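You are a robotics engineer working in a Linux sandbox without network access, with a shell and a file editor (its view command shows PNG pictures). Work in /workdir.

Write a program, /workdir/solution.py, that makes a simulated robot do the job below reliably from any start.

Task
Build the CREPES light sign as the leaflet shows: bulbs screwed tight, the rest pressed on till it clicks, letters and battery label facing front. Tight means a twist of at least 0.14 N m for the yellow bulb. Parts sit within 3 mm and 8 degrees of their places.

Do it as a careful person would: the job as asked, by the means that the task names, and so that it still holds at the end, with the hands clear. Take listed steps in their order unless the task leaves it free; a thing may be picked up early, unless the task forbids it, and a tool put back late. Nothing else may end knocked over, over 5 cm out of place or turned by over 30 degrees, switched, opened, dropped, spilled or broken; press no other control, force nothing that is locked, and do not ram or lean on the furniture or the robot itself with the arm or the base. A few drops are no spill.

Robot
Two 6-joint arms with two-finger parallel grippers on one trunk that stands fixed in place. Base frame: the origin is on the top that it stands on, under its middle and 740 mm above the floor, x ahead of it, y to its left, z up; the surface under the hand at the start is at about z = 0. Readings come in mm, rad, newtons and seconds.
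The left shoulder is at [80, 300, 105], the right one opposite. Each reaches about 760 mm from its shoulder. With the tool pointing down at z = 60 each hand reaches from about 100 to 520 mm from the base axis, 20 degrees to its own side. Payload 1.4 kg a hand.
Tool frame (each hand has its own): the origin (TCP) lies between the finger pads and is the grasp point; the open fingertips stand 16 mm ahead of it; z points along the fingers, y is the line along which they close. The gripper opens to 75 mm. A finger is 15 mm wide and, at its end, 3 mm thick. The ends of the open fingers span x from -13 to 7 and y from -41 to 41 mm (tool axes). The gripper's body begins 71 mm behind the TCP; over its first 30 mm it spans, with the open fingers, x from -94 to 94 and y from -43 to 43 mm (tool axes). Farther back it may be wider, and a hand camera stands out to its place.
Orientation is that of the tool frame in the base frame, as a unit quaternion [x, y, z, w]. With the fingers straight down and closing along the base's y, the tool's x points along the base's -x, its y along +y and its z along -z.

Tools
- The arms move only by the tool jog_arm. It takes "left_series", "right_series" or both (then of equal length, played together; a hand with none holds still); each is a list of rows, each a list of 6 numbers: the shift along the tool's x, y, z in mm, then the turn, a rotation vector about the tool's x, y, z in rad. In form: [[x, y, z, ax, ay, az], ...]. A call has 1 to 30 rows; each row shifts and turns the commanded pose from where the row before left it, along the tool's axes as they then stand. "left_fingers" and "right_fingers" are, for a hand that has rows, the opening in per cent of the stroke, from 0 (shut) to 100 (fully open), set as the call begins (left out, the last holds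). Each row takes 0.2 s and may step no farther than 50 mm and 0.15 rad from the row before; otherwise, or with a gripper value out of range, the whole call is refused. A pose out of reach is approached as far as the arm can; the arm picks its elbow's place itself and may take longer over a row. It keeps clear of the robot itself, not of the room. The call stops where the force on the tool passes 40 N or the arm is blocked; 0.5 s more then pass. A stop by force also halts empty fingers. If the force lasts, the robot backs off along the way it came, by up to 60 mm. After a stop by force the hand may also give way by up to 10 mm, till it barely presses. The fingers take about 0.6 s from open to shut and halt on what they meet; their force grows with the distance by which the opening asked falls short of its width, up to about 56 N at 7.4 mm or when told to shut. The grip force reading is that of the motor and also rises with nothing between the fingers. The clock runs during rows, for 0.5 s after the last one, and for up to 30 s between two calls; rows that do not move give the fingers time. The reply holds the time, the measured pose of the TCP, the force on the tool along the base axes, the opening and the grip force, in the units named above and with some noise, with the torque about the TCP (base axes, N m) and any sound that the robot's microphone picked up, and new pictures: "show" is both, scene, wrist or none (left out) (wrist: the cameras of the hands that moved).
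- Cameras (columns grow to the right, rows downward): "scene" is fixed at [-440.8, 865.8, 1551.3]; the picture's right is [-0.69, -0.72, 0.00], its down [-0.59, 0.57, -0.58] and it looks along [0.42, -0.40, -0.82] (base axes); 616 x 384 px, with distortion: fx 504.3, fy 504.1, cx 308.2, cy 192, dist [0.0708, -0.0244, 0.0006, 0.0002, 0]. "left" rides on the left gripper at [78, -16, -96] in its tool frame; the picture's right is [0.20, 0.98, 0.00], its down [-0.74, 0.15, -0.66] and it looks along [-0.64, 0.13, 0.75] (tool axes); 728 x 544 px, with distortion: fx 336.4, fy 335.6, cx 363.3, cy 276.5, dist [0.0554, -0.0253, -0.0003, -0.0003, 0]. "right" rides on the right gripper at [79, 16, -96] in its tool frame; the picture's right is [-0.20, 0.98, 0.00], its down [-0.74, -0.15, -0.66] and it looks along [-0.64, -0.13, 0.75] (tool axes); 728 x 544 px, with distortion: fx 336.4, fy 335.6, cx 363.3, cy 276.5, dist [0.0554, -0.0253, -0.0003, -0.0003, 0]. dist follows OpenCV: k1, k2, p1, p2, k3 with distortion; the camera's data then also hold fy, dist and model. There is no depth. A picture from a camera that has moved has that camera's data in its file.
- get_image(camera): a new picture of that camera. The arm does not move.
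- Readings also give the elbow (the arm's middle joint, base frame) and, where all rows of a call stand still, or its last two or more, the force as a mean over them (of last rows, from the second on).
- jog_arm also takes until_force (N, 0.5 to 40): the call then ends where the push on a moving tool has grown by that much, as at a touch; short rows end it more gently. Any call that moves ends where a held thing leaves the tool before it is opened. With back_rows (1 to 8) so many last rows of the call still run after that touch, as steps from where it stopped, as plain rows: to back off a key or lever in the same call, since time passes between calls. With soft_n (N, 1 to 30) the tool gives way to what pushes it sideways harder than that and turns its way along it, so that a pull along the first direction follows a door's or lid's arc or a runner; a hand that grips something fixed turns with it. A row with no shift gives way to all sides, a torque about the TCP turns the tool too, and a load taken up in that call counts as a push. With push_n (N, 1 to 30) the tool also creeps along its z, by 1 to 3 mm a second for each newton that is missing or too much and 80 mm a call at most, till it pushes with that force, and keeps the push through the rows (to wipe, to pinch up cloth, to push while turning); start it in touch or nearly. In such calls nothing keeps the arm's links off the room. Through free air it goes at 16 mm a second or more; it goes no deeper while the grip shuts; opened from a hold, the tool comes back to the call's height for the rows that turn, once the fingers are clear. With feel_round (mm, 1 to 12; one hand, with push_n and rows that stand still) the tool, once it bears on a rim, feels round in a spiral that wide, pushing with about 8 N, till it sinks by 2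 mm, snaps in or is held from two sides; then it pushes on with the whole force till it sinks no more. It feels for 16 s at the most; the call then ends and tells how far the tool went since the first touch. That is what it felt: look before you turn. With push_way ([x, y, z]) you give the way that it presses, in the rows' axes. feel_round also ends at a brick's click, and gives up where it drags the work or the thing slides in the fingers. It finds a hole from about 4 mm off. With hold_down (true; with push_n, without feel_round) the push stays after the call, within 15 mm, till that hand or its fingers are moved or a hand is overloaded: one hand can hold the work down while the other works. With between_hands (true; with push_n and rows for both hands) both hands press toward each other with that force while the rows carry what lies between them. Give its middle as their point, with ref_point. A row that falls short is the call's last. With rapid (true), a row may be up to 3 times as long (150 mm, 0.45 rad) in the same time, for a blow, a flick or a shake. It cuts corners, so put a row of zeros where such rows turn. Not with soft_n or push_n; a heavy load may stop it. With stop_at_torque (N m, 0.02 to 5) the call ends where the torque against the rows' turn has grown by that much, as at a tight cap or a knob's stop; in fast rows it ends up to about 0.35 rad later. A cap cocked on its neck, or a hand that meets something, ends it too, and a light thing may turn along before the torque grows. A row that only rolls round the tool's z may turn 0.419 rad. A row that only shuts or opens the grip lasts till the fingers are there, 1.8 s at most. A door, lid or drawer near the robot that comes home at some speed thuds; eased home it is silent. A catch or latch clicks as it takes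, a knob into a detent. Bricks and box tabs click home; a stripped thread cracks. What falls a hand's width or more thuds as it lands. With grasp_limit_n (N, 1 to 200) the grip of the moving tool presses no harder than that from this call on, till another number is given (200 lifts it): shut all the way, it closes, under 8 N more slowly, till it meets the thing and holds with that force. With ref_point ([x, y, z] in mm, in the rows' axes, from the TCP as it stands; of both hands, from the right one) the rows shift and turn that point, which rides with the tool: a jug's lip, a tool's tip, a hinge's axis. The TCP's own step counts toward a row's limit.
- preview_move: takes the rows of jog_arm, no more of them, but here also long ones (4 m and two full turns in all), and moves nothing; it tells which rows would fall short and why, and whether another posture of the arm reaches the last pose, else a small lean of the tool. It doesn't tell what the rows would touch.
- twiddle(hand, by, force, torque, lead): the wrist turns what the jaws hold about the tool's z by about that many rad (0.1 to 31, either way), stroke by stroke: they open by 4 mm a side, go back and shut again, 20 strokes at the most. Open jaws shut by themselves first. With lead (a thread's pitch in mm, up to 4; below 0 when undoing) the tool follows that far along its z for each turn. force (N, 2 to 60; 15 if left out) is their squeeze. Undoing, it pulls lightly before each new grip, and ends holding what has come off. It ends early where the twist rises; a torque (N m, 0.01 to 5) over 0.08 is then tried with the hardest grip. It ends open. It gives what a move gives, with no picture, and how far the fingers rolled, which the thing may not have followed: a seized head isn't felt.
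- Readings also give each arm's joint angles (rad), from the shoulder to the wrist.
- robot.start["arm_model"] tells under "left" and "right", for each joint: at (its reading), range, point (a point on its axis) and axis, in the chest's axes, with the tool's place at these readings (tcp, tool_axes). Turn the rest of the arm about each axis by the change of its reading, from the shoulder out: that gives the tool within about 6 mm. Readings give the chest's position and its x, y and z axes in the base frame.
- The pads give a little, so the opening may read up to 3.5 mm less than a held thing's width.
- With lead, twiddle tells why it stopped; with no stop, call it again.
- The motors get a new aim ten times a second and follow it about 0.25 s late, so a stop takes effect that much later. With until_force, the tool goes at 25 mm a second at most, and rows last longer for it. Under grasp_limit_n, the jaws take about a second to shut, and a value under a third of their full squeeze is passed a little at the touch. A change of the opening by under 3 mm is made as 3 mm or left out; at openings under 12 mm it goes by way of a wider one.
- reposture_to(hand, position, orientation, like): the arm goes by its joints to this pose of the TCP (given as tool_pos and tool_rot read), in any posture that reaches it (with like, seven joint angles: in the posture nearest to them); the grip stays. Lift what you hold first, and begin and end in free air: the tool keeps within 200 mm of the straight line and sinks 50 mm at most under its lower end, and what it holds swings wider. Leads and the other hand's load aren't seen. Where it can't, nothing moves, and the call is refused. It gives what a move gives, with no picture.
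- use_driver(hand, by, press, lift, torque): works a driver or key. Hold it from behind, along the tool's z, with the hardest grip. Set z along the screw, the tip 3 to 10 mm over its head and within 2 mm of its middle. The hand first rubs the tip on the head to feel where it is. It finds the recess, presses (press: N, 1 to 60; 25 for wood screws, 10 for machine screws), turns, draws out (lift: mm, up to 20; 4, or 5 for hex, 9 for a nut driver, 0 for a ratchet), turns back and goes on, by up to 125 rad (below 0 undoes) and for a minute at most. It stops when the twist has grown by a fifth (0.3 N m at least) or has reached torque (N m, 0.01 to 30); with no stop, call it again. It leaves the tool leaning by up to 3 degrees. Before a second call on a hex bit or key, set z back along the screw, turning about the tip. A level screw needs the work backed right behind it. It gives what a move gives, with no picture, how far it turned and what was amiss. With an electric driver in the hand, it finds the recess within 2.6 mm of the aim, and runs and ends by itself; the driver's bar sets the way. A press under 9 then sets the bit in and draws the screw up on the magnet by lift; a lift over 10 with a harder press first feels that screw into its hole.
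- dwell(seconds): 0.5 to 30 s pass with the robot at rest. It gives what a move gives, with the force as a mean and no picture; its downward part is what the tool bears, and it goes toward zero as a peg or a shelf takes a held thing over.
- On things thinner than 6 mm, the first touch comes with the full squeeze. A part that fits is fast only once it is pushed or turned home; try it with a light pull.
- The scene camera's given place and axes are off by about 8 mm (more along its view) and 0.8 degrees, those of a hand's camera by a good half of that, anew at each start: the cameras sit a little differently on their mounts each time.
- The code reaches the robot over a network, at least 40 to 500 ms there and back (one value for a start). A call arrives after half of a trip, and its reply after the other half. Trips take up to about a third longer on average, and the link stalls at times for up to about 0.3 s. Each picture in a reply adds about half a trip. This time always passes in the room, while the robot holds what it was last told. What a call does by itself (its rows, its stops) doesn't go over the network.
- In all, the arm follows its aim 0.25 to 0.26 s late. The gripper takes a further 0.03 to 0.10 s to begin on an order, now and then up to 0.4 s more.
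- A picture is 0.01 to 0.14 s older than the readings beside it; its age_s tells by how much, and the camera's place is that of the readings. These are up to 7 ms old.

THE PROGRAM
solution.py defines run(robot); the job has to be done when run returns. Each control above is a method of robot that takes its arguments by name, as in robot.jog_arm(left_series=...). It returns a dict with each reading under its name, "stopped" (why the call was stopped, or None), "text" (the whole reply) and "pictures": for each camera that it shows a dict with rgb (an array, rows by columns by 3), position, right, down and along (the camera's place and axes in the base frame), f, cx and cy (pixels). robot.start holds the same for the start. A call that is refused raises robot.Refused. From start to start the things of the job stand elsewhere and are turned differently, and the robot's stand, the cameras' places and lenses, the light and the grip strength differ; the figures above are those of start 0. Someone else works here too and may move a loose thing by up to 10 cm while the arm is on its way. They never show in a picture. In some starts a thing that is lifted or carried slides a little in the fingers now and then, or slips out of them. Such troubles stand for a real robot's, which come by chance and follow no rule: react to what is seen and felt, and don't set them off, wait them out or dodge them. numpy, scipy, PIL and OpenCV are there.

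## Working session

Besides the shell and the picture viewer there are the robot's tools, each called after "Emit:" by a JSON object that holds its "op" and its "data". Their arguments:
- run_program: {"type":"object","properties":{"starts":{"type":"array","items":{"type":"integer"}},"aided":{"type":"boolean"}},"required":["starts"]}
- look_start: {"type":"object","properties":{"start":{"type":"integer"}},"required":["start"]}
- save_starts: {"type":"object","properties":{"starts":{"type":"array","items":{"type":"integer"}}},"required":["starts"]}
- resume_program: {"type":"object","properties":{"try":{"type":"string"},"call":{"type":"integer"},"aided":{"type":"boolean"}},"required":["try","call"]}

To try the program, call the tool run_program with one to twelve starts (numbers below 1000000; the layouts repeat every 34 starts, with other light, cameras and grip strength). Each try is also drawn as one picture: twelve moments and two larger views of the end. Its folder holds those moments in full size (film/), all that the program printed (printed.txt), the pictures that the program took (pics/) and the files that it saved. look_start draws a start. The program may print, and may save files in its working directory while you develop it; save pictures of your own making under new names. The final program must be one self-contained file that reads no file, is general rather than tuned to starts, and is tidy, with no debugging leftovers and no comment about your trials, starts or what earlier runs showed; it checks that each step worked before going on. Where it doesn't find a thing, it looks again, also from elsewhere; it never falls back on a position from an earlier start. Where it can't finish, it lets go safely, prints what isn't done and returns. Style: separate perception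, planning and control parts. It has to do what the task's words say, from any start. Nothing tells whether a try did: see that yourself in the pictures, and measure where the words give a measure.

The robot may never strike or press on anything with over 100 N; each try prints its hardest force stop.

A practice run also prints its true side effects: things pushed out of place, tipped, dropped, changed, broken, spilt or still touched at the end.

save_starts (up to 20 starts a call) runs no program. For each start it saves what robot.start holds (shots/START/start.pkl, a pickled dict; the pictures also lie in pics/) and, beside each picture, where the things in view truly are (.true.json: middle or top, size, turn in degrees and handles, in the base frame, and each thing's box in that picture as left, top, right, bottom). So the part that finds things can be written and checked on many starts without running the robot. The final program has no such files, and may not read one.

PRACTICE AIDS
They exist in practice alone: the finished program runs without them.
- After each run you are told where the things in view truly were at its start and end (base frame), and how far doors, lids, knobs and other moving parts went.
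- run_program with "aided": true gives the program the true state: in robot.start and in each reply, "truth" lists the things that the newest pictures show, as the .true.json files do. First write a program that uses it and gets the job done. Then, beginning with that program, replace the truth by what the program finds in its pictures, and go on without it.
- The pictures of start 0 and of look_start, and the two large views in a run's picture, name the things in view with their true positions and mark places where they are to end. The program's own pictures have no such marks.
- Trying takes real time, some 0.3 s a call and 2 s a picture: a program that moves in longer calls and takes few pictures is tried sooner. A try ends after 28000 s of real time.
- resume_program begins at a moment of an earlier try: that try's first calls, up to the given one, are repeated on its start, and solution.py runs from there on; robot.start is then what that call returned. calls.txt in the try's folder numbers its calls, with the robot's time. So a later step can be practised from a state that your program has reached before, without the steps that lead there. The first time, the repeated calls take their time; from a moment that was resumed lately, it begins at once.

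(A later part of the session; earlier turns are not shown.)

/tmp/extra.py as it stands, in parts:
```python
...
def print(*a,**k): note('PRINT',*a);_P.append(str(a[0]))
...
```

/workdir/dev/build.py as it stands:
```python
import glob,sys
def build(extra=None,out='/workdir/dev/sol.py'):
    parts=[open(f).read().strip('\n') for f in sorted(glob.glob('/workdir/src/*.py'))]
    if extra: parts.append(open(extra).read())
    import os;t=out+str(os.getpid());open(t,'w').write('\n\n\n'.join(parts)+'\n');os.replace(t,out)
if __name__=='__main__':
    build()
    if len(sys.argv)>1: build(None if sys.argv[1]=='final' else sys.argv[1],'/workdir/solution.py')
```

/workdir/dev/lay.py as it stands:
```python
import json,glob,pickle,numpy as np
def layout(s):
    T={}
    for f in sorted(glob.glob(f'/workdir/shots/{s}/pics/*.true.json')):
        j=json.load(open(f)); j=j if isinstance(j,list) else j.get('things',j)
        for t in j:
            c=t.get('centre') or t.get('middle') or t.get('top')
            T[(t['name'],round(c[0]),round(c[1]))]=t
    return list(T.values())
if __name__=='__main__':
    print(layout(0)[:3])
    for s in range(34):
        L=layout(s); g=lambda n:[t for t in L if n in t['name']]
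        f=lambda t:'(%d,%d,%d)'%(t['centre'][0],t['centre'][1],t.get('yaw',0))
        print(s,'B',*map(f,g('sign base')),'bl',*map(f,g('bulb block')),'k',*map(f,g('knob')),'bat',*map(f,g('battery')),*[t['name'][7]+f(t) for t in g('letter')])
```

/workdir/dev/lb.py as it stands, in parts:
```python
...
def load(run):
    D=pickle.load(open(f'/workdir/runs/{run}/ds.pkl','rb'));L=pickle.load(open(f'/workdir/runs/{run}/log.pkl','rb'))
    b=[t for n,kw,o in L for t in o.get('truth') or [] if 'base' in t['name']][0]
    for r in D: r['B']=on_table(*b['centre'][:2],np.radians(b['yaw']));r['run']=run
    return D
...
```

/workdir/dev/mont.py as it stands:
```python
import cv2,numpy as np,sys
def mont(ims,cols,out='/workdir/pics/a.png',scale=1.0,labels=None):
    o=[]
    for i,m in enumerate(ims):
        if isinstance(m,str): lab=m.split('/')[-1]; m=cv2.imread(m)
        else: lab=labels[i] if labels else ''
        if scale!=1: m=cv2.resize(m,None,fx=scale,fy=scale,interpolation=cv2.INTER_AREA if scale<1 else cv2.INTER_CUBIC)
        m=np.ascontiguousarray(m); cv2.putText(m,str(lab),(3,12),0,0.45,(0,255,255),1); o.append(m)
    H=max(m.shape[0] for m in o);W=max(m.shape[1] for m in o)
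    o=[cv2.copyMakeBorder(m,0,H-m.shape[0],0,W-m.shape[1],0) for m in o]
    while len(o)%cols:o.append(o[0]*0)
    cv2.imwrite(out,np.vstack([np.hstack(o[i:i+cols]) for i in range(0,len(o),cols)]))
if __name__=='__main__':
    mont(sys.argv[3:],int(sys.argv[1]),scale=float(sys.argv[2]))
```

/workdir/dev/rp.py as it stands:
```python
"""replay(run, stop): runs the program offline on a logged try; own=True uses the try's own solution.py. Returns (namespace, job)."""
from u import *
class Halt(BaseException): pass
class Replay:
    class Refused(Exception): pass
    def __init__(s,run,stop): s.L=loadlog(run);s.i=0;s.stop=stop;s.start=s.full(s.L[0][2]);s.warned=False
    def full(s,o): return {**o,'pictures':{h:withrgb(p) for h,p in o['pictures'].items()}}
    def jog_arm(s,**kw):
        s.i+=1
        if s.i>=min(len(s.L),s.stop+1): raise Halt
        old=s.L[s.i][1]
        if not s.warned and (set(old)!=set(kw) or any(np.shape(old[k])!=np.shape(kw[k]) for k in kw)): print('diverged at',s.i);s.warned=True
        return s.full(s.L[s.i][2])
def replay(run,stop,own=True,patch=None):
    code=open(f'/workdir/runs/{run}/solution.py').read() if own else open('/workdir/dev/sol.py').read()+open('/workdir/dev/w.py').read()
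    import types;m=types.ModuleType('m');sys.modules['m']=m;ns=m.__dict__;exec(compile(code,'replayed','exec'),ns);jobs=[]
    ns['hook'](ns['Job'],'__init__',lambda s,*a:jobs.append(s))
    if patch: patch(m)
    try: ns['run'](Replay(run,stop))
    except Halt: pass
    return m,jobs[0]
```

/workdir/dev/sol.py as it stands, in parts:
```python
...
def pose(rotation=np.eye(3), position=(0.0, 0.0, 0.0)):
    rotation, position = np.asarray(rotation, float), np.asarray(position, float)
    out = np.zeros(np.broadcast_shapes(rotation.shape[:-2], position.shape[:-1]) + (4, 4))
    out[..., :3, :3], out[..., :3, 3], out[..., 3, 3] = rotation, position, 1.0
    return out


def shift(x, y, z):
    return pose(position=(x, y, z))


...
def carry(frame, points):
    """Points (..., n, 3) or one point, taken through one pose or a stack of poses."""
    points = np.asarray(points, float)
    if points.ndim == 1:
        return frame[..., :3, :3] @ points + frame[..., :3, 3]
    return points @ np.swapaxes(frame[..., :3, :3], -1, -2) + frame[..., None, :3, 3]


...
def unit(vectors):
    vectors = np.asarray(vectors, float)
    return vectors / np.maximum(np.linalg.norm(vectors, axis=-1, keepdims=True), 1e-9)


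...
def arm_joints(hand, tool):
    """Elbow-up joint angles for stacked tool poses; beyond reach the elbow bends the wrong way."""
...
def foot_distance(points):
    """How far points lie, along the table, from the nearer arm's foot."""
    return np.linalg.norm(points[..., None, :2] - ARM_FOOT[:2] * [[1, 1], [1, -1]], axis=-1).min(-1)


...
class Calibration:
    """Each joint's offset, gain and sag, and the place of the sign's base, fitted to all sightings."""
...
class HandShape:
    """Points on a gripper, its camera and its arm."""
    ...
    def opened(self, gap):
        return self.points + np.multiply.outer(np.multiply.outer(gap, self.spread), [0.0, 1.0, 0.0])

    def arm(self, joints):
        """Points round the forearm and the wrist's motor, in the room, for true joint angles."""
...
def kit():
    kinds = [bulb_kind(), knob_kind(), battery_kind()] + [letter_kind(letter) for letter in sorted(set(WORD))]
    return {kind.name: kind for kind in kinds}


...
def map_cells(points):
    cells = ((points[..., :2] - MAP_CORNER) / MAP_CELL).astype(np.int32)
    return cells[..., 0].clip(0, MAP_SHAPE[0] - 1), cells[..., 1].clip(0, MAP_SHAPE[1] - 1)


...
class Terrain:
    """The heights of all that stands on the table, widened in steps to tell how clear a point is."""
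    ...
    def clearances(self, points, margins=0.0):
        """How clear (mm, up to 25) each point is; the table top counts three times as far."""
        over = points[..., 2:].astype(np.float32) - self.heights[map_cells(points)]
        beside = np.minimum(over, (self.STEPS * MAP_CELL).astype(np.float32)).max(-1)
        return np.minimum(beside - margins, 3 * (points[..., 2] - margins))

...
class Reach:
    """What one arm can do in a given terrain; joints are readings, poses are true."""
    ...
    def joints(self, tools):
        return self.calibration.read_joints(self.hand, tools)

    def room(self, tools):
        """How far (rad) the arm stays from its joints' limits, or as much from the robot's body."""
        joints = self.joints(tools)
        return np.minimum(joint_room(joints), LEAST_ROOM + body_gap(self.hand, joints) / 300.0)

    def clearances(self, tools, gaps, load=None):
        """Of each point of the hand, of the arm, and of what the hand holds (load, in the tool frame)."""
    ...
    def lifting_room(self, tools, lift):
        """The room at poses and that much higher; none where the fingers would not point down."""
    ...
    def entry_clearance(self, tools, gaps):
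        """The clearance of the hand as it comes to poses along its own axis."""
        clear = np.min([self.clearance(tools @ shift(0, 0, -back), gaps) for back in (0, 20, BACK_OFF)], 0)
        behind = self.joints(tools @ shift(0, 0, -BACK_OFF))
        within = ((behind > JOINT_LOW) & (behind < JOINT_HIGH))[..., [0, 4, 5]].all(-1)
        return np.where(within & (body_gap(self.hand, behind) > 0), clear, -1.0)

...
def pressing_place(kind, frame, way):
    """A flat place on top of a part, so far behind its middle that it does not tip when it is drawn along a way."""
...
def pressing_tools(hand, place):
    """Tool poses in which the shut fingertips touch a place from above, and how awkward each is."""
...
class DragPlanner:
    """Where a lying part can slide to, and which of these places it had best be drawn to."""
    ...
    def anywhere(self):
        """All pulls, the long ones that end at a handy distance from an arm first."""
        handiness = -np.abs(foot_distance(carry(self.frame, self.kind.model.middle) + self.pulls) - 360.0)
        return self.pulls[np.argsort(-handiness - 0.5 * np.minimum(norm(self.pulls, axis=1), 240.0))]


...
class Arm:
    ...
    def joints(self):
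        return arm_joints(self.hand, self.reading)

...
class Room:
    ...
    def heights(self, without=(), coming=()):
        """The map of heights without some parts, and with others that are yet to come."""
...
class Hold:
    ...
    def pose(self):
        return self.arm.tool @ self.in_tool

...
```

```bash
cd /workdir/dev; python3 - <<'E'
from lay import *
import cv2,glob
ims=[cv2.imread(glob.glob(f'/workdir/shots/{s}/pics/*scene.png')[0]) for s in (19,12)]
cv2.imwrite('/workdir/pics/a.png',np.hstack(ims))
for s in (19,12):
    for t in layout(s):
        if not any(w in t['name'] for w in ('letter','yellow','knob','battery')): print(s,t['name'],t['centre'],t['size'],t['yaw'])
names={}
for s in range(34):
    for t in layout(s): names.setdefault(t['name'],[]).append(t['centre'][2]+t['size'][2]/2)
print({k:(len(v),round(max(v))) for k,v in names.items()})
E
```

```text
19 sign base [194.0, 22.0, 37.0] [420.0, 150.0, 73.0] -89.0
19 bulb block [391.0, -217.0, 11.0] [124.0, 124.0, 22.0] -123.0
19 sugar box [757.0, -370.0, 27.0] [170.0, 112.0, 54.0] -95.0
12 sign base [320.0, 65.0, 37.0] [420.0, 150.0, 73.0] 89.0
12 bulb block [494.0, -334.0, 11.0] [124.0, 124.0, 22.0] -78.0
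12 leaflet [584.0, 28.0, 133.0] [420.0, 193.0, 265.0] -74.0
12 sugar box [757.0, -470.0, 27.0] [170.0, 112.0, 54.0] -95.0
{'sign base': (34, 74), 'yellow bulb': (135, 70), 'dimmer knob': (34, 22), 'battery pack': (34, 52), 'letter c block': (34, 56), 'letter r block': (34, 56), 'letter e block': (68, 56), 'letter p block': (34, 56), 'letter s block': (34, 56), 'bulb block': (34, 22), 'sugar box': (21, 54), 'leaflet': (26, 266), 'lid': (11, 167), 'coffee jar': (7, 164)}
```

View /workdir/pics/a.png

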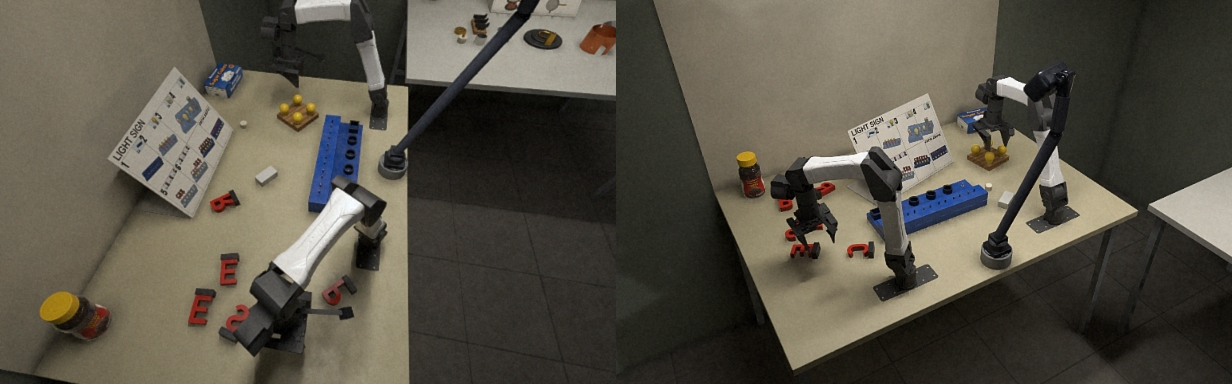

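```bash
cd /workdir; grep -n "DONE letter 4" -A 40 runs/014_start2/notes.txt | cut -c1-200 | head -60; sed -n 1,110p src/40*.py
```

```text
294:380 1077s DONE letter 4 (P)
295-380 1077s PLAN letter 5 (E) [808. 368.  13.] cpu 0.6
296-380 1077s DRAG E [808. 368.  13.] False None cpu 3.0
297-381 1084s look 300.00 ('left', [551.0, 364.0, 330.0])
298-381 1084s things
299-381 1084s PLAN letter 5 (E) [808. 368.  13.] cpu 0.7
300-381 1084s DRAG E [808. 368.  13.] False None cpu 3.2
301-383 1096s look 300.00 ('left', [547.0, 277.0, 283.0])
302-383 1096s things
303-383 1096s PLAN letter 5 (E) [808. 368.  13.] cpu 0.7
304-383 1096s DRAG E [808. 368.  13.] False None cpu 3.3
305-383 1096s DRAG E [808. 368.  13.] True None cpu 5.3
306-383 1096s PLAN letter 5 (E) [808. 368.  13.] cpu 0.7
307-383 1096s DRAG E [808. 368.  13.] False None cpu 2.9
308-383 1096s DRAG E [808. 368.  13.] True None cpu 4.7
309-383 1096s PLAN letter 5 (E) [808. 368.  13.] cpu 0.6
310-383 1096s DRAG E [808. 368.  13.] False None cpu 2.9
311-384 1120s look 300.00 ('left', [522.0, 197.0, 336.0])
312-384 1120s things
313-384 1120s PLAN letter 5 (E) [808. 368.  13.] cpu 0.6
314-384 1120s DRAG E [808. 368.  13.] False None cpu 2.9
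315-384 1120s DRAG E [808. 368.  13.] True None cpu 4.1
316-384 1120s PLAN letter 5 (E) [808. 368.  13.] cpu 0.5
317-384 1120s DRAG E [808. 368.  13.] False None cpu 2.7
318-384 1120s DRAG E [808. 368.  13.] True None cpu 4.5
319-384 1120s PLAN letter 5 (E) [808. 368.  13.] cpu 0.6
320-384 1120s DRAG E [808. 368.  13.] False None cpu 3.2
321-384 1120s DRAG E [808. 368.  13.] True None cpu 4.5
322-384 1120s PLAN letter 5 (E) [808. 368.  13.] cpu 0.6
323-384 1120s DRAG E [808. 368.  13.] False None cpu 2.6
324-384 1120s DRAG E [808. 368.  13.] True None cpu 4.2
325-384 1120s PLAN letter 5 (E) [808. 368.  13.] cpu 0.6
326-384 1120s DRAG E [808. 368.  13.] False None cpu 2.6
327-385 1152s look 300.00 ('left', [506.0, 61.0, 322.0])
328-385 1152s things
329-385 1152s PLAN letter 5 (E) [808. 368.  13.] cpu 0.7
330-385 1152s DRAG E [808. 368.  13.] False None cpu 3.0
331-385 1152s DRAG E [808. 368.  13.] True None cpu 4.6
332-385 1152s PLAN letter 5 (E) [808. 368.  13.] cpu 0.6
333-385 1152s DRAG E [808. 368.  13.] False None cpu 2.9
334-385 1152s DRAG E [808. 368.  13.] True None cpu 4.4
# ----------------------------------------------------------------------------------------------
# Perception: pictures and fitting models to them
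# ----------------------------------------------------------------------------------------------


def ramp(values, low, high):
    return np.clip((values - low) / (high - low), 0.0, 1.0)


def disc(radius):
    return np.uint8(np.hypot(*np.mgrid[-radius:radius + 1, -radius:radius + 1]) <= radius + 0.4)


def commonest(values):
    counts, borders = np.histogram(values, 60)
    peak = np.argmax(ndimage.uniform_filter1d(counts, 5))
    return (borders[peak] + borders[peak + 1]) / 2


class Picture:
    """One camera picture with its lens and, for each material, how much each pixel looks like it."""

    def __init__(self, shot):
        axes = np.array([shot["right"], shot["down"], shot["along"]], float).T
        self.given = pose(Rotation.from_matrix(axes).as_matrix(), shot["position"])
        self.camera = self.given
        self.focal = np.array([shot["f"], shot.get("fy", shot["f"])], float)
        self.centre = np.array([shot["cx"], shot["cy"]], float) - 0.5
        self.lens = np.array(shot.get("dist", np.zeros(5)), float)
        self.rgb = cv2.GaussianBlur(np.asarray(shot["rgb"], np.float32), (0, 0), 0.7)
        self.size = np.array(self.rgb.shape[1::-1])
        self.hidden = np.zeros(self.rgb.shape[:2], np.uint8)
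        self.looks = self._classify()

    def _classify(self):
        red, green, blue = cv2.split(cv2.GaussianBlur(self.rgb, (0, 0), 0.6) + 4.0)
        bright = np.maximum(np.maximum(red, green), blue)
        looks = np.zeros((TABLE + 1,) + red.shape, np.float32)
        looks[NOTHING] = 1.0
        looks[BLUE] = ramp((blue - red) / (blue + red + 30.0), 0.04, 0.16)
        looks[RED] = np.maximum(ramp(red / green, 1.45, 2.1), ramp(red - green, 24.0, 42.0))
        looks[RED] *= ramp((green - blue) / np.maximum(red - green, 1.0), 0.55, 0.38)
        redness = np.maximum(np.log(red / green) - 0.11, 0.01)
        looks[RED] *= ramp(redness / cv2.dilate(redness, disc(3)), 0.28, 0.48)
        looks[YELLOW] = ramp(green / blue, 1.6, 2.3) * ramp(red / green, 1.55, 1.42)
        looks[BRASS] = ramp(blue / red, 1.3, 0.9)
        looks[STEEL] = (1 - looks[[BLUE, RED, YELLOW]].max(0)) * ramp(bright, 14.0, 28.0)
        cool, warm = (cv2.GaussianBlur(np.log(channel / green), (0, 0), 1.0) for channel in (blue, red))
        beige = (cool > -0.42) & (cool < -0.19) & (warm > 0.0) & (warm < 0.22) & (green > 60.0)
        usual = [commonest(tint[beige]) for tint in (cool, warm)] if beige.sum() > 500 else [-0.27, 0.11]
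        cool, warm, light = cool - usual[0], warm - usual[1], green / (np.median(green[beige]) if beige.any() else 140.0)
        plain = np.float32((np.abs(cool) < 0.09) & (np.abs(warm) < 0.07) & (light > 0.5))
        sheen = np.maximum(cv2.blur(cool * plain, (71, 71)) / (cv2.blur(plain, (71, 71)) + 0.02), 0.0)
        looks[PALE] = ramp(np.abs(warm + 0.01), 0.10, 0.07) * ramp(light, 0.35, 0.5)
        looks[PALE] *= ramp(cool - sheen, 0.025, 0.06) * ramp(cool, 0.36, 0.28)
        looks[BLACK] = ramp(bright, 105.0, 65.0) * ramp(blue - red, 45.0, 25.0) * (1 - looks[RED])
        looks[BLACK] *= 0.52 + 0.48 * ramp(cool, 0.04, 0.12) * ramp(cool, 0.65, 0.45)
        looks[GREEN] = ramp(warm, -0.22, -0.34) * ramp(green / blue, 1.0, 1.1) * ramp(green - red, 3.0, 9.0)
        looks[PALE] = np.maximum(looks[PALE], looks[GREEN])
        looks[TABLE] = ramp(np.abs(warm), 0.07, 0.05) * ramp(cool, 0.05, 0.035) * ramp(cool, -0.16, -0.12)
        looks[TABLE] *= ramp(light, 0.48, 0.58)
        nearby = (cv2.blur(green * looks[TABLE], (91, 91)) + 0.02 * green / light) / (cv2.blur(looks[TABLE], (91, 91)) + 0.02)
        light_strip = cv2.morphologyEx(ramp(looks[RED], 0.1, 0.5), cv2.MORPH_CLOSE, disc(8)) * ramp(red / nearby, 1.25, 1.35)
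        looks[RED] = np.maximum(looks[RED], light_strip)
        return np.uint8(255 * looks)

    def look_of(self, materials, pixels):
        """How much (0 to 1) each pixel looks like the material given for it."""
        cells = np.clip(np.round(pixels), 0, self.size - 1).astype(int)
        return self.looks[materials, cells[..., 1], cells[..., 0]] / 255.0

    def project(self, points):
        """Pixels of points given in the camera's axes."""
        flat = points[..., :2] / np.maximum(points[..., 2:], 1e-3)
        square = np.minimum(np.sum(flat ** 2, -1, keepdims=True), 2.5)
        k1, k2, p1, p2, k3 = self.lens
        x, y = flat[..., :1], flat[..., 1:]
        skew = np.concatenate([2 * p1 * x * y + p2 * (square + 2 * x * x),
                               2 * p2 * x * y + p1 * (square + 2 * y * y)], -1)
        skew = np.clip(skew, -0.01, 0.01)
        return (flat * (1 + square * (k1 + square * (k2 + square * k3))) + skew) * self.focal + self.centre

    def rays(self, pixels):
        """Directions, in the camera's axes, of pixels."""
        matrix = np.array([[self.focal[0], 0, self.centre[0]], [0, self.focal[1], self.centre[1]], [0, 0, 1]])
        flat = cv2.undistortPoints(np.asarray(pixels, float).reshape(-1, 1, 2), matrix, self.lens)[:, 0]
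        return np.c_[flat, np.ones(len(flat))]

    def pixels_of(self, points):
        """Pixels of points given in the room."""
        return self.project(carry(inverse(self.camera), points))

    def colours(self, pixels):
        pixels = np.asarray(pixels, np.float32)
        return cv2.remap(self.rgb, pixels[..., 0], pixels[..., 1], cv2.INTER_LINEAR, borderMode=cv2.BORDER_REPLICATE)

    def shows(self, pixels, border=3):
        """Which pixels lie in the picture and are not covered by the hand."""
        within = np.all((pixels > border) & (pixels < self.size - 1 - border), -1)
        cells = np.clip(pixels, 0, self.size - 1).astype(int)
        return within & (self.hidden[cells[..., 1], cells[..., 0]] == 0)

    def cover(self, points, grow, mask=None):
        """Marks the hull of points (camera axes) as hiding what lies behind it."""
        points = points[points[:, 2] > 8.0]
        if len(points) > 2:
            hull = cv2.convexHull(np.int32(np.clip(self.project(points), -4000, 4000)))
            mask = self.hidden if mask is None else mask
            cv2.fillConvexPoly(mask, hull, 1)
            cv2.polylines(mask, [hull], True, 1, 2 * grow + 1)
```

```bash
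cd /workdir/dev; cat > t7.py <<'E'
from rp import *
m,job=replay('014_start2',381)
t=[t for t in job.room.things if not t.seat and t.kind.name=='E'][0]
print(t.pose.round(2),t.middle,m.foot_distance(t.middle))
C=job.rig.calibration;print(np.degrees(C.values[:12]).round(1) if len(C.values)>12 else '')
reaches=job.mover.reaches(t);r=reaches['left']
H=job.room.heights([t])
pl=m.DragPlanner(t.kind,t.pose,m.Terrain(H),reaches,job.random);print([len(l) for l in pl.lanes])
for pull in pl.anywhere()[:40:4]:
    place=m.pressing_place(t.kind,t.pose,m.unit(pull));tools,c=m.pressing_tools('left',place)
    ends=np.stack([tools,m.shift(*pull)@tools]);room=r.lifting_room(ends,12.)
    ok=room.min(0)>.04
    print(pull.round(),place.round(),room[0].max().round(3),ok.sum(), r.entry_clearance(tools[ok],0.).max() if ok.any() else None)
im=np.uint8(np.clip(H,0,300)*.8);im=cv2.applyColorMap(im,cv2.COLORMAP_JET);c=m.map_cells(t.middle);cv2.circle(im,(int(c[1]),int(c[0])),6,(255,255,255),1)
cv2.imwrite('/workdir/pics/a.png',im[::-1,::-1])
pickle.dump((t.pose,H,C.values),open('/tmp/farE.pkl','wb'))
E
python3 t7.py; python3 - <<'E'
import sys;sys.path.insert(0,'/workdir/dev')
from lay import *
import numpy as np
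far=[]
for s in range(34):
    for t in layout(s):
        if any(w in t['name'] for w in ('letter','knob','battery')):
            c=np.array(t['centre'][:2]);d=min(np.hypot(*(c-[80,y])) for y in (300,-300))
            if d>600: far.append((round(d),s,t['name'],c.tolist(),t['yaw']))
for f in sorted(far)[::-1]: print(f)
E
sed -n 1,25p ../src/10*.py
```

```text
381 1084s real 129.86 cpu 133.22 0 prints, last: []
[[ -0.8   0.    0.5 784. ]
 [  0.5   0.1   0.8 331.9]
 [  0.    1.   -0.1  16.2]
 [  0.    0.    0.    1. ]] [807.5 368.4  13.1] 750.6606020957176
[-1.8 -0.3 -1.4  0.5 -1.9 -0.8 -0.  -0.1  0.2 -0.3 -0.3 -0.1]
[4, 4, 4, 4, 4, 4, 5, 6, 11, 12, 12, 20, 16, 13, 11, 20, 7, 6, 6, 6, 5, 5, 4, 4]
[-369.   89.    0.] [821. 366.  22.] 0.352 8 0.0
[-311.   75.    0.] [821. 366.  22.] 0.352 13 0.0
[-272.   66.    0.] [821. 366.  22.] 0.352 13 0.0
[-262. -275.    0.] [814. 376.  21.] 0.43 12 2.5
[-234. -246.    0.] [814. 376.  21.] 0.43 12 2.5
[-207. -217.    0.] [814. 376.  21.] 0.43 13 2.5
[-179. -188.    0.] [814. 376.  21.] 0.43 13 2.5
[-171. -104.    0.] [819. 374.  21.] 0.364 13 2.5
[-175.   42.    0.] [821. 366.  22.] 0.352 13 0.0
[-138. -145.    0.] [814. 376.  21.] 0.43 14 2.5
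(725, 2, 'letter e block', [803.0, 356.0], 146.0)
(646, 25, 'letter e block', [723.0, 362.0], -94.0)
(637, 2, 'letter e block', [716.0, 263.0], 62.0)
(621, 21, 'letter e block', [701.0, 294.0], 15.0)
(613, 1, 'letter e block', [691.0, 345.0], -27.0)
(606, 3, 'battery pack', [685.0, -337.0], -11.0)
(600, 22, 'letter r block', [680.0, 303.0], 128.0)
# ----------------------------------------------------------------------------------------------
# Geometry and arm kinematics (mm, rad; poses are 4 x 4 matrices and may be stacked)
# ----------------------------------------------------------------------------------------------

HANDS = ("left", "right")
SIDE = {"left": 1.0, "right": -1.0}
OTHER = {"left": "right", "right": "left"}
UP = np.array([0.0, 0.0, 1.0])

ARM_FOOT = np.array([60.0, 300.0, 105.0])
SHOULDER_OFFSET, UPPER_ARM, FOREARM, FOREARM_BEND, WRIST_LINK = 20.0, 264.0, 252.2, 0.2402, 74.0
WRIST_TO_TCP = np.array([44.0, 0.0, 166.2])
# The joints' ranges, narrowed to keep off the stretched elbow, the wrist's singularity and the post.
JOINT_LOW = np.array([-1.9, -0.9, 0.42, -1.536, 0.35, -2.059])
JOINT_HIGH = np.array([1.6, 2.059, 2.8, 1.536, 2.79, 2.059])


def turn(axis, angle):
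    """Rotation matrices about a coordinate axis (0, 1 or 2)."""
    angle = np.asarray(angle, float)
    i, j = (axis + 1) % 3, (axis + 2) % 3
    out = np.zeros(angle.shape + (3, 3))
    out[..., axis, axis] = 1.0
    out[..., i, i] = out[..., j, j] = np.cos(angle)
    out[..., j, i] = np.sin(angle)
```

View /workdir/pics/a.png

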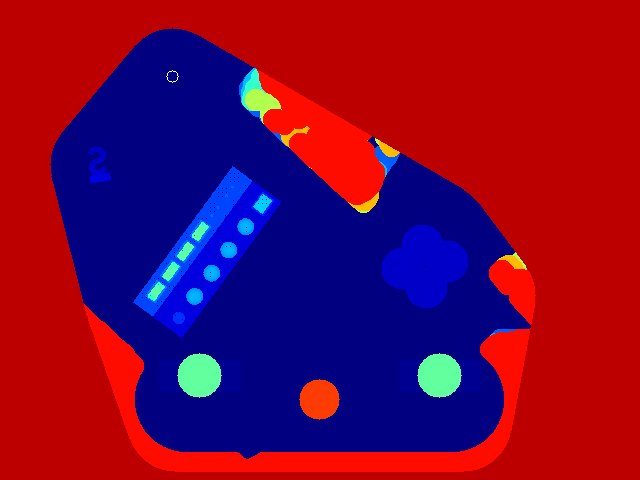

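```bash
cd /workdir/dev; cat > t8.py <<'E'
from u import *
import pickle
T,H,vals=pickle.load(open('/tmp/farE.pkl','rb'))
C=Calibration();C.values[:]=vals
r=Reach(HandShape('left'),C,Terrain(H));k=kit()['E']
pull=np.array([-207.,-217,0]);place=pressing_place(k,T,unit(pull));tools,c=pressing_tools('left',place)
ends=np.stack([tools,shift(*pull)@tools]);ok=r.lifting_room(ends,12.).min(0)>.04
for tl in tools[ok]:
    out=[]
    for back in (0,20,42):
        t=tl@shift(0,0,-back);P=np.vstack([carry(t,r.shape.opened(0.)),r.shape.arm(arm_joints('left',t))]);cl=r.clearances(t,0.);out.append((cl.min().round(1),P[cl.argmin()].round().tolist()))
    print(np.degrees(np.arccos(-tl[2,2])).round(),np.degrees(r.joints(tl)).round(),out[0],out[2])
E
python3 t8.py; cat ../src/55*.py | sed -n 1,167p
```

```text
63.0 [  -7.   77.   30.   11.   66. -103.] (np.float64(2.5), [362.0, 327.0, 130.0]) (np.float64(18.7), [575.0, 377.0, 138.0])
69.0 [  -7.   74.   43.   -4.   65. -101.] (np.float64(2.5), [356.0, 328.0, 139.0]) (np.float64(12.5), [399.0, 348.0, 156.0])
74.0 [ -8.  75.  38.  -7.  63. -53.] (np.float64(-101.7), [699.0, 469.0, -29.0]) (np.float64(-68.0), [661.0, 482.0, -18.0])
74.0 [ -8.  73.  50. -17.  64. -98.] (np.float64(2.5), [377.0, 352.0, 120.0]) (np.float64(12.4), [353.0, 359.0, 160.0])
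69.0 [-8. 75. 42. -7. 88. 89.] (np.float64(0.0), [357.0, 334.0, 134.0]) (np.float64(7.5), [398.0, 344.0, 155.0])
69.0 [  0.  75.  42.  -7.  96. -88.] (np.float64(-21.8), [436.0, 287.0, 117.0]) (np.float64(-7.8), [427.0, 307.0, 140.0])
74.0 [ -8.  74.  49. -19.  88.  90.] (np.float64(0.0), [355.0, 334.0, 131.0]) (np.float64(7.5), [394.0, 343.0, 139.0])
74.0 [ -7.  74.  41. -11.  89.  45.] (np.float64(-36.0), [688.0, 293.0, -8.0]) (np.float64(-2.3), [647.0, 289.0, 4.0])
74.0 [-4. 74. 38. -8. 92.  1.] (np.float64(-125.7), [675.0, 332.0, -37.0]) (np.float64(-92.0), [635.0, 328.0, -26.0])
74.0 [ -1.  74.  41. -11.  95. -43.] (np.float64(-101.7), [670.0, 409.0, -29.0]) (np.float64(-68.0), [630.0, 405.0, -18.0])
74.0 [  0.  74.  49. -19.  96. -88.] (np.float64(-35.7), [431.0, 287.0, 106.0]) (np.float64(-24.1), [423.0, 307.0, 124.0])
74.0 [ -0.  73.  50. -17. 120. 100.] (np.float64(-37.2), [429.0, 293.0, 110.0]) (np.float64(-23.5), [425.0, 301.0, 124.0])
74.0 [  0.  75.  38.  -7. 121.  55.] (np.float64(-36.0), [736.0, 247.0, -8.0]) (np.float64(-4.8), [432.0, 298.0, 142.0])
# ----------------------------------------------------------------------------------------------
# Planning: the hand's shape, and how each kind of part can rest and be gripped
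# ----------------------------------------------------------------------------------------------

SPINS = pose(turn(2, np.arange(24) * np.pi / 12))


def lattice(corners, counts):
    """Points that fill a quadrilateral (4 corners) or the faces of a hexahedron (two rings of 4)."""
    corners = np.asarray(corners, float).reshape(-1, 4, 3)
    u, v, w = (axis.ravel()[:, None] for axis in np.meshgrid(*(np.linspace(0, 1, n) for n in counts), indexing="ij"))
    rings = [(1 - v) * ((1 - u) * ring[0] + u * ring[1]) + v * ((1 - u) * ring[3] + u * ring[2]) for ring in corners]
    outside = np.any(np.hstack([u, v, w]) % 1 == 0, 1)
    return ((1 - w) * rings[0] + w * rings[-1])[outside]


def block_corners(x0, x1, y0, y1, z0, z1):
    return np.array([[(x, y, z) for x, y in rectangle(x0, x1, y0, y1)] for z in (z0, z1)], float)


class HandShape:
    """Points on a gripper, its camera and its arm."""

    CAMERA_PROFILE = [(70, -103), (87, -88), (101, -105), (84, -121)]
    AROUND = 42.0 * unit([(1, 0, 0), (0, 1, 0), (-1, 0, 0), (0, -1, 0), (0, 0, -1), *product((-1, 1), (-1, 1), [-1.2])])

    def __init__(self, hand):
        self.hand = hand
        fingers = []
        for side in (-1, 1):
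            rings = finger_rings(FINGER + [FINGER_ROOT], side)
            fingers.append(np.vstack([lattice(rings[k:k + 2], counts)
                                      for k, counts in enumerate([(2, 3, 5), (2, 4, 4), (2, 4, 2)])]))
        camera = [[(x, -16 * SIDE[hand] + dy, z) for x, z in self.CAMERA_PROFILE] for dy in (-14, 14)]
        drum = [(-44 + 36 * np.cos(a), 36 * np.sin(a), z) for a in np.arange(8) * np.pi / 4 for z in (-125, -160, -195)]
        body = np.vstack([lattice(block_corners(-96, 14, -43, 43, -101, -69), (9, 6, 2)), lattice(camera, (2, 2, 2)),
                          [(40, -8 * SIDE[hand], -100)], drum])
        self.points = np.vstack(fingers + [body])
        self.spread = np.concatenate([np.full(len(fingers[0]), -0.5), np.full(len(fingers[1]), 0.5), np.zeros(len(body))])
        self.points, keep = np.unique(np.round(np.c_[self.points, self.spread], 1), axis=0, return_index=True)
        self.points, self.spread = self.points[:, :3], self.spread[keep]
        self.margins = 0.03 * np.linalg.norm(self.points, axis=1)

    def opened(self, gap):
        return self.points + np.multiply.outer(np.multiply.outer(gap, self.spread), [0.0, 1.0, 0.0])

    def arm(self, joints):
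        """Points round the forearm and the wrist's motor, in the room, for true joint angles."""
        _, places, axes = arm_chain(self.hand, joints)
        elbow, knuckle, wrist = places[..., 2:3, :], places[..., 3:4, :], places[..., 4:5, :]
        middles = np.concatenate([knuckle + np.array([[0.0], [0.25], [0.5], [0.8]]) * (elbow - knuckle),
                                  wrist + 64.0 * SIDE[self.hand] * axes[..., 4:5, :]], -2)
        return (middles[..., None, :] + self.AROUND).reshape(middles.shape[:-2] + (5 * len(self.AROUND), 3))


@dataclass
class Grip:
    """A tool pose in a part's own frame; firm grips may press the part home."""
    tool: np.ndarray
    width: float
    cost: float
    firm: bool


def grips_round(skin, closing, point, lead, leans, cost=0.0, firm_within=-1.0):
    """Grips closing along x (0) or y (1) with a point that far ahead of the TCP, leaning from straight down."""
    grips = []
    for lean, flip in product(np.radians(leans), (0.0, np.pi)):
        rotation = turn(closing, lean) @ turn(2, np.pi / 2 * (1 - closing) + flip) @ turn(1, np.pi)
        tool = pose(rotation, point) @ shift(0, 0, -lead)
        x, y, z = carry(inverse(tool), skin).T
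        back = np.interp(-z, [-section[0] for section in FINGER], [section[2] for section in FINGER])
        between, pads = (z < 16) & (x < 8) & (x > back - 1), (z < 15) & (z > -22) & (np.abs(x) < 6.5)
        if pads.sum() < 10 or z.min() < -58:
            continue
        low, high = y[pads].min(), y[pads].max()
        if y[between].min() > low - 1.1 and y[between].max() < high + 1.1:
            firm = abs(lean) <= np.radians(firm_within)
            grips.append(Grip(tool @ shift(0, (low + high) / 2, 0), high - low + 1, cost, firm))
    return grips


def resting(model, rotation):
    """The pose of a model so turned that it touches the table, with its middle over the origin."""
    middle = rotation @ model.middle
    return pose(rotation, [-middle[0], -middle[1], -(model.points @ rotation[2] - model.radius[:, 0]).min()])


@dataclass
class Kind:
    """A kind of part. It may be left in its first few rests; a round one looks alike after any spin about z."""
    name: str
    model: Model
    colour: int
    rests: list
    layovers: int
    grips: list
    squeeze: float
    least_area: float
    round: bool = False
    skin: np.ndarray = field(init=False)
    shell: np.ndarray = field(init=False)
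    tools: np.ndarray = field(init=False)
    widths: np.ndarray = field(init=False)

    def __post_init__(self):
        self.rests = [resting(self.model, rotation) for rotation in self.rests]
        self.skin, self.shell = self.model.skin(2), self.model.skin(9)
        self.tools, self.widths = np.array([grip.tool for grip in self.grips]), np.array([grip.width for grip in self.grips])

    def alike(self, frame):
        """The poses that can not be told from one."""
        return frame @ SPINS if self.round else frame[None]

    def yaws(self, rest):
        """The turns on the table that make it look different."""
        return [0.0] if self.round and rest[2, 2] > 0.9 else np.radians(np.arange(0, 360, 10))


QUARTER = np.pi / 2
STAND_UP_LEANS = np.array([-130, -120, -110, -100, -90, -80, -70, -65, -60, -55, -50, -42])


def letter_kind(letter):
    model = letter_model(letter)
    skin, lying = model.skin(1), QUARTER + np.arctan2(5, 70)
    height = {"C": 72, "E": 78, "P": 67, "R": 67, "S": 72}[letter]
    grips = grips_round(skin, 0, (0, 0, height), 10, np.concatenate([STAND_UP_LEANS, -STAND_UP_LEANS]), 0.1, 66)
    grips += grips_round(skin, 0, (0, 0, height), 4, [-32, -24, -16, -8, 8, 16, 24, 32], 0.45, 45)
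    grips += grips_round(skin, 0, (0, 0, 8.5), 7, np.outer([-1, 1], np.arange(60, 141, 10)).ravel(), 0.1)
    grips += grips_round(skin, 1, (0, 0, 81), -6, np.arange(-49, 50, 7), 0.0, 66)
    grips += grips_round(skin, 1, (0, 0, 75), 0, [-110, -90, -70, -60, 60, 70, 90, 110], 0.2)
    rests = [turn(0, lying), np.eye(3), turn(0, -lying), turn(1, -QUARTER), turn(1, QUARTER)]
    return Kind(letter, model, RED, rests, 2, grips, 45.0, 700.0)


def battery_kind():
    model = battery_model()
    skin, grips = model.skin(1), []
    for height, upright in ((64, 0), (11, 180)):
        grips += grips_round(skin, 0, (0, 0, height), 6, upright + np.concatenate([STAND_UP_LEANS, -STAND_UP_LEANS]), 0.1, 66)
        for closing in (0, 1):
            grips += grips_round(skin, closing, (0, 0, height), 0, upright + np.arange(-40, 41, 8), 0.0, 45)
        grips += grips_round(skin, 1, (0, 0, height), 0, upright + np.array([-110, -90, -70, -60, 60, 70, 90, 110]), 0.2)
    grips += grips_round(skin, 0, (0, 0, 37.5), 6, np.outer([-1, 1], np.arange(50, 131, 10)).ravel(), 0.1)
    rests = [turn(0, QUARTER), np.eye(3), turn(0, -QUARTER), turn(0, np.pi), turn(1, QUARTER), turn(1, -QUARTER)]
    return Kind("battery", model, PALE, rests, 3, grips, 45.0, 800.0)


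def knob_kind():
    model = knob_model()
    grips = grips_round(model.skin(1), 1, (0, 0, 12), 8, np.arange(-48, 49, 8), 0.0, 66)
    grips += grips_round(model.skin(1), 1, (0, 0, 10.5), 8, np.outer([-1, 1], np.arange(56, 181, 12)).ravel(), 0.2)
    return Kind("knob", model, PALE, [np.eye(3), turn(1, QUARTER)], 1, grips, 40.0, 250.0, True)


def bulb_kind():
    model = bulb_model()
    grips = grips_round(model.skin(1), 1, (0, 0, GLOBE_CENTRE), 3, np.arange(-64, 65, 8), 0.0, 90)
    kind = Kind("bulb", model, YELLOW, [np.eye(3), turn(1, QUARTER - 0.16)], 0, grips, 20.0, 600.0, True)
    kind.rests[0] = shift(0, 0, BLOCK_FLOOR)
    return kind


def kit():
    kinds = [bulb_kind(), knob_kind(), battery_kind()] + [letter_kind(letter) for letter in sorted(set(WORD))]
    return {kind.name: kind for kind in kinds}
```

```bash
cd /workdir; cat src/82*.py; show(){ awk -v a=$2 -v b=$3 '$1>=a && $1<=b' runs/014_start$1/notes.txt | cut -c1-190; echo ---; }; show 4 328 340; show 8 404 415; show 10 228 240
```

```text
# ----------------------------------------------------------------------------------------------
# Control: pressing parts home
# ----------------------------------------------------------------------------------------------

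PUSHES = (18.0, 26.0, 33.0)
# Where to try a part that does not go in, in mm along and across the camera's line of sight.
NUDGES = ((0.0, 0.0), (1.6, 0.0), (-1.6, 0.0), (0.0, 1.6), (0.0, -1.6), (3.2, 0.0), (-3.2, 0.0))


class BaseAstray(Setback):
    """The sign's base is not where it was."""


class Fitter:
    """Lines a held part up with its seat on the base, lowers it and presses it till it clicks."""

    def __init__(self, mover):
        self.mover, self.rig, self.eyes, self.room = mover, mover.rig, mover.eyes, mover.room

    def locate(self, picture, seat):
        """A seat's pose as a picture shows it; if it shows too little of the base, as it is known."""
        hold, calibration = self.mover.hold, self.rig.calibration
        others = [(thing.kind.model, thing.pose) for thing in self.room.things if thing.seat]
        others += [(hold.thing.kind.model, hold.pose)] if hold else []
        fit = self.eyes.measure_base(picture, others)
        if fit.support < 0.3 and fit.shown > 40:
            raise BaseAstray("the base is not where it was")
        distance, angle = apart(calibration.base @ seat.frame, picture.camera @ fit.seen_from @ seat.frame)
        if fit.support < 0.45 or fit.count < 25 or angle > 0.06:
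            return calibration.base @ seat.frame
        if distance > 8.0:
            calibration.release_base()
        self.eyes.learn(picture, fit)
        self.room.follow_base()
        return picture.camera @ fit.seen_from @ seat.frame

    def goal(self, seat):
        """Looks at the held part and its seat; returns the pose that the part is to have there."""
        hold = self.mover.hold
        picture = self.eyes.picture(hold.arm)
        self.mover.regard(picture)
        goal = self.locate(picture, seat)
        if hold.thing.kind.round:
            goal = goal @ pose(turn(2, heading(inverse(goal) @ hold.pose)))
        reach, tool = self.mover.reach(hold.arm, hold.thing), hold.tool_for(goal)
        if reach.room(tool) < -0.04 or reach.clearance(tool, hold.grip.width) < -5.0:
            raise NoWay(f"the {hold.thing.kind.name} has slid too far in the fingers")
        return goal

    def approach(self, seat, target, lift):
        """Carries the held part to its seat, with a halt to look on the way down; returns its pose there."""
        self.mover.carry_over(target, lift, seat.lead + 11.0, 32.0)
        goal = self.goal(seat)
        self.mover.carry_over(goal, 0.0, seat.lead + 11.0)
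        return goal

    def align(self, seat, descent, goal):
        """Brings the held part just over its seat by eye; returns the pose that it is to have there."""
        hold = self.mover.hold
        for count in range(6):
            self.mover.checked(descent.hover(hold.tool_for(shift(0, 0, seat.lead + 4.0) @ goal)))
            goal = self.goal(seat)
            error, leeway = to_step(inverse(goal) @ hold.pose), 1.0 + 0.3 * count
            if np.hypot(*error[:2]) < 0.6 * leeway and norm(error[3:]) < 0.016 * leeway:
                return goal
        raise Setback(f"the {hold.thing.kind.name} could not be lined up")

    def entries(self, seat, goal, depth, within):
        """Lowers the held part till it is that near its goal, trying round it; yields the descent each time it is."""
        hold = self.mover.hold
        descent = Descent(hold.arm, hold.tool_for(goal))
        for along, across in NUDGES:
            goal = self.align(seat, descent, goal)
            sight = unit((goal - hold.arm.tool @ hold.arm.mount)[:3, 3] * [1, 1, 0])
            nudged = shift(*along * sight + across * np.cross(UP, sight)) @ goal
            if along or across:
                self.mover.checked(descent.hover(hold.tool_for(shift(0, 0, seat.lead + 4.0) @ nudged), look=False))
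            self.mover.checked(descent.sink(hold.tool_for(shift(0, 0, -depth) @ nudged)))
            if (hold.pose - goal)[2, 3] < within and norm((hold.pose - nudged)[:2, 3]) < 6.0:
                yield descent, goal
            self.mover.checked(descent.sink(hold.tool_for(shift(0, 0, seat.lead + 8.0) @ nudged)))

    def press_home(self, seat, goal):
        """Presses the held part, which hangs over its seat, till it clicks, and lets go of it."""
        hold, self.rig.heard = self.mover.hold, ""
        for descent, goal in self.entries(seat, goal, 0.0, 0.55 * seat.lead):
            tool = shift(0, 0, (goal - hold.pose)[2, 3]) @ hold.arm.tool
            for force in PUSHES:
                if self.rig.clicked or descent.bear(tool, (tool @ hold.in_tool)[:3, 3], force):
                    break
            descent.bear(tool, goal[:3, 3], 0.0)
            self.mover.checked()
            if self.rig.clicked:
                hold.thing.seated = True
                self.mover.let_go(goal, opening_for(hold.grip.width, True), seat)
                return
        raise Setback(f"the {hold.thing.kind.name} did not click home")
328 1032s   put
328 1032s PLAN letter 1 (C) [461. 178.  43.] l/28>[451.  15.  62.]u cpu 0.4
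329 1037s   sight C 0.69 133 [-0.4  1.2 -0.3 -0.   0.3  0.5]
331 1040s   took 19.60 [ 0.   0.  -0.1  0.   0.3  0. ] F [-0.3, -0.6, 1.4]
332 1046s   held  [-0.8  0.6 -0.4 -0.4 -0.1  0.3] gap 19.60 0.68/115 0.67/114 0.67/114 0.67/114 0.67/114 0.67/114 0.67/114
332 1046s   seat [ 1.2  6.  48.9  4.7 -2.4  0.6] 0.80/356 moved [1.7 0.8 1.4] TRUE [459.0, 6.0, 153.0] yaw -90.0 tilt 5
335 1050s   RESUME
335 1050s PRINT letter 1 (C): a move was cut short: something is in the way
337 1053s   held  [-0.8  0.5 -0.4 -0.3 -0.1  0.5] gap 19.60 0.72/121
338 1056s   REPLY stopped in row 10 (left hand): the held thing left the tool; the commanded pose is now the measured one
338 1056s PRINT C: the C slipped out of the fingers
340 1062s look 273.00 ('left', [319.0, 168.0, 351.0])
340 1062s things C(551,134)0.4*
340 1062s PLAN letter 1 (C) [551. 135.  13.] l/130>[420. 303.  16.]l l/70>[540. 220.   0.]u l/35>[452.  14.  62.]u cpu 3.9
---
405 1137s   took 19.70 [-0.5  0.  -0.1  0.  -0.   0. ] F [0.6, -0.3, -0.1]
407 1144s   held  [-2.  -0.7  1.  -0.7 -1.1  0. ] gap 18.70 0.28/44 0.24/41 0.31/52 0.22/35 0.31/51 0.24/41 0.31/51 0.31/51 0.22/35 0.32/53
407 1144s   seat [ 3.4  2.2 50.6  2.2 -1.3  0.4] 0.71/178 moved [-0.3 -0.4  1.4] TRUE [400.0, 26.0, 129.0] yaw -89.0 tilt 6
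408 1146s   FORCE [-1.0, 0.0, 18.0] move
409 1147s   RESUME
410 1149s   FORCE [-0.5, 0.9, 22.6] hover
411 1150s   RESUME
411 1150s PRINT letter 4 (P): a move was cut short: something is in the way
413 1152s   held  [-1.  -1.1  0.6  1.4 -1.  -0.9] gap 19.00 0.15/23 0.20/37 0.26/46 0.22/39 0.15/26 0.22/41 0.15/26 0.15/26 0.20/38 0.26/48
414 1155s   held  [ 0.2 -0.2  0.1  0.2  0.  -0.1] gap 19.00 0.05/9 0.09/15 0.08/15 0.10/17 0.10/19 0.10/17 0.10/19 0.19/39 0.09/17 0.09/16
415 1157s   REPLY stopped in row 4 (left hand): the held thing left the tool; the commanded pose is now the measured one
415 1157s PRINT P: the P slipped out of the fingers
---
228 706s   sink [ 0.4 -0.9  3.7  0.   0.1  0.1] [-0.6, 1.4, 11.2]
229 707s   REPLY heard: snap
229 707s   bear 18.00 [-2.  -1.7 -3.1 -0.5  0.9 -0. ] [-0.1, 0.7, 17.8]
230 709s   bear 0.00 [ 0.5 -0.7 -0.1  0.   0.5 -0. ] [1.8, 3.1, 2.4]
232 712s DONE battery
232 712s PLAN letter 1 (C) [309. 429.  13.] l/70>[460. 380.   0.]u l/0>[219. 129.  62.]u cpu 2.8
235 723s   RESUME
235 723s PRINT letter 1 (C): a move was cut short: it fell short
235 723s PLAN letter 1 (C) [309. 429.  13.] l/70>[460. 380.   0.]u l/0>[219. 129.  62.]u cpu 3.9
237 730s   RESUME
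237 730s PRINT letter 1 (C): a move was cut short: it fell short
237 730s PLAN letter 1 (C) [309. 429.  13.] l/80>[329. 169.  16.]l l/70>[460. 380.   0.]u l/0>[219. 129.  62.]u cpu 5.8
238 738s   sight C 0.84 203 [-5.2 -0.8 -4.6  0.8 -0.6  0.1]
---
```

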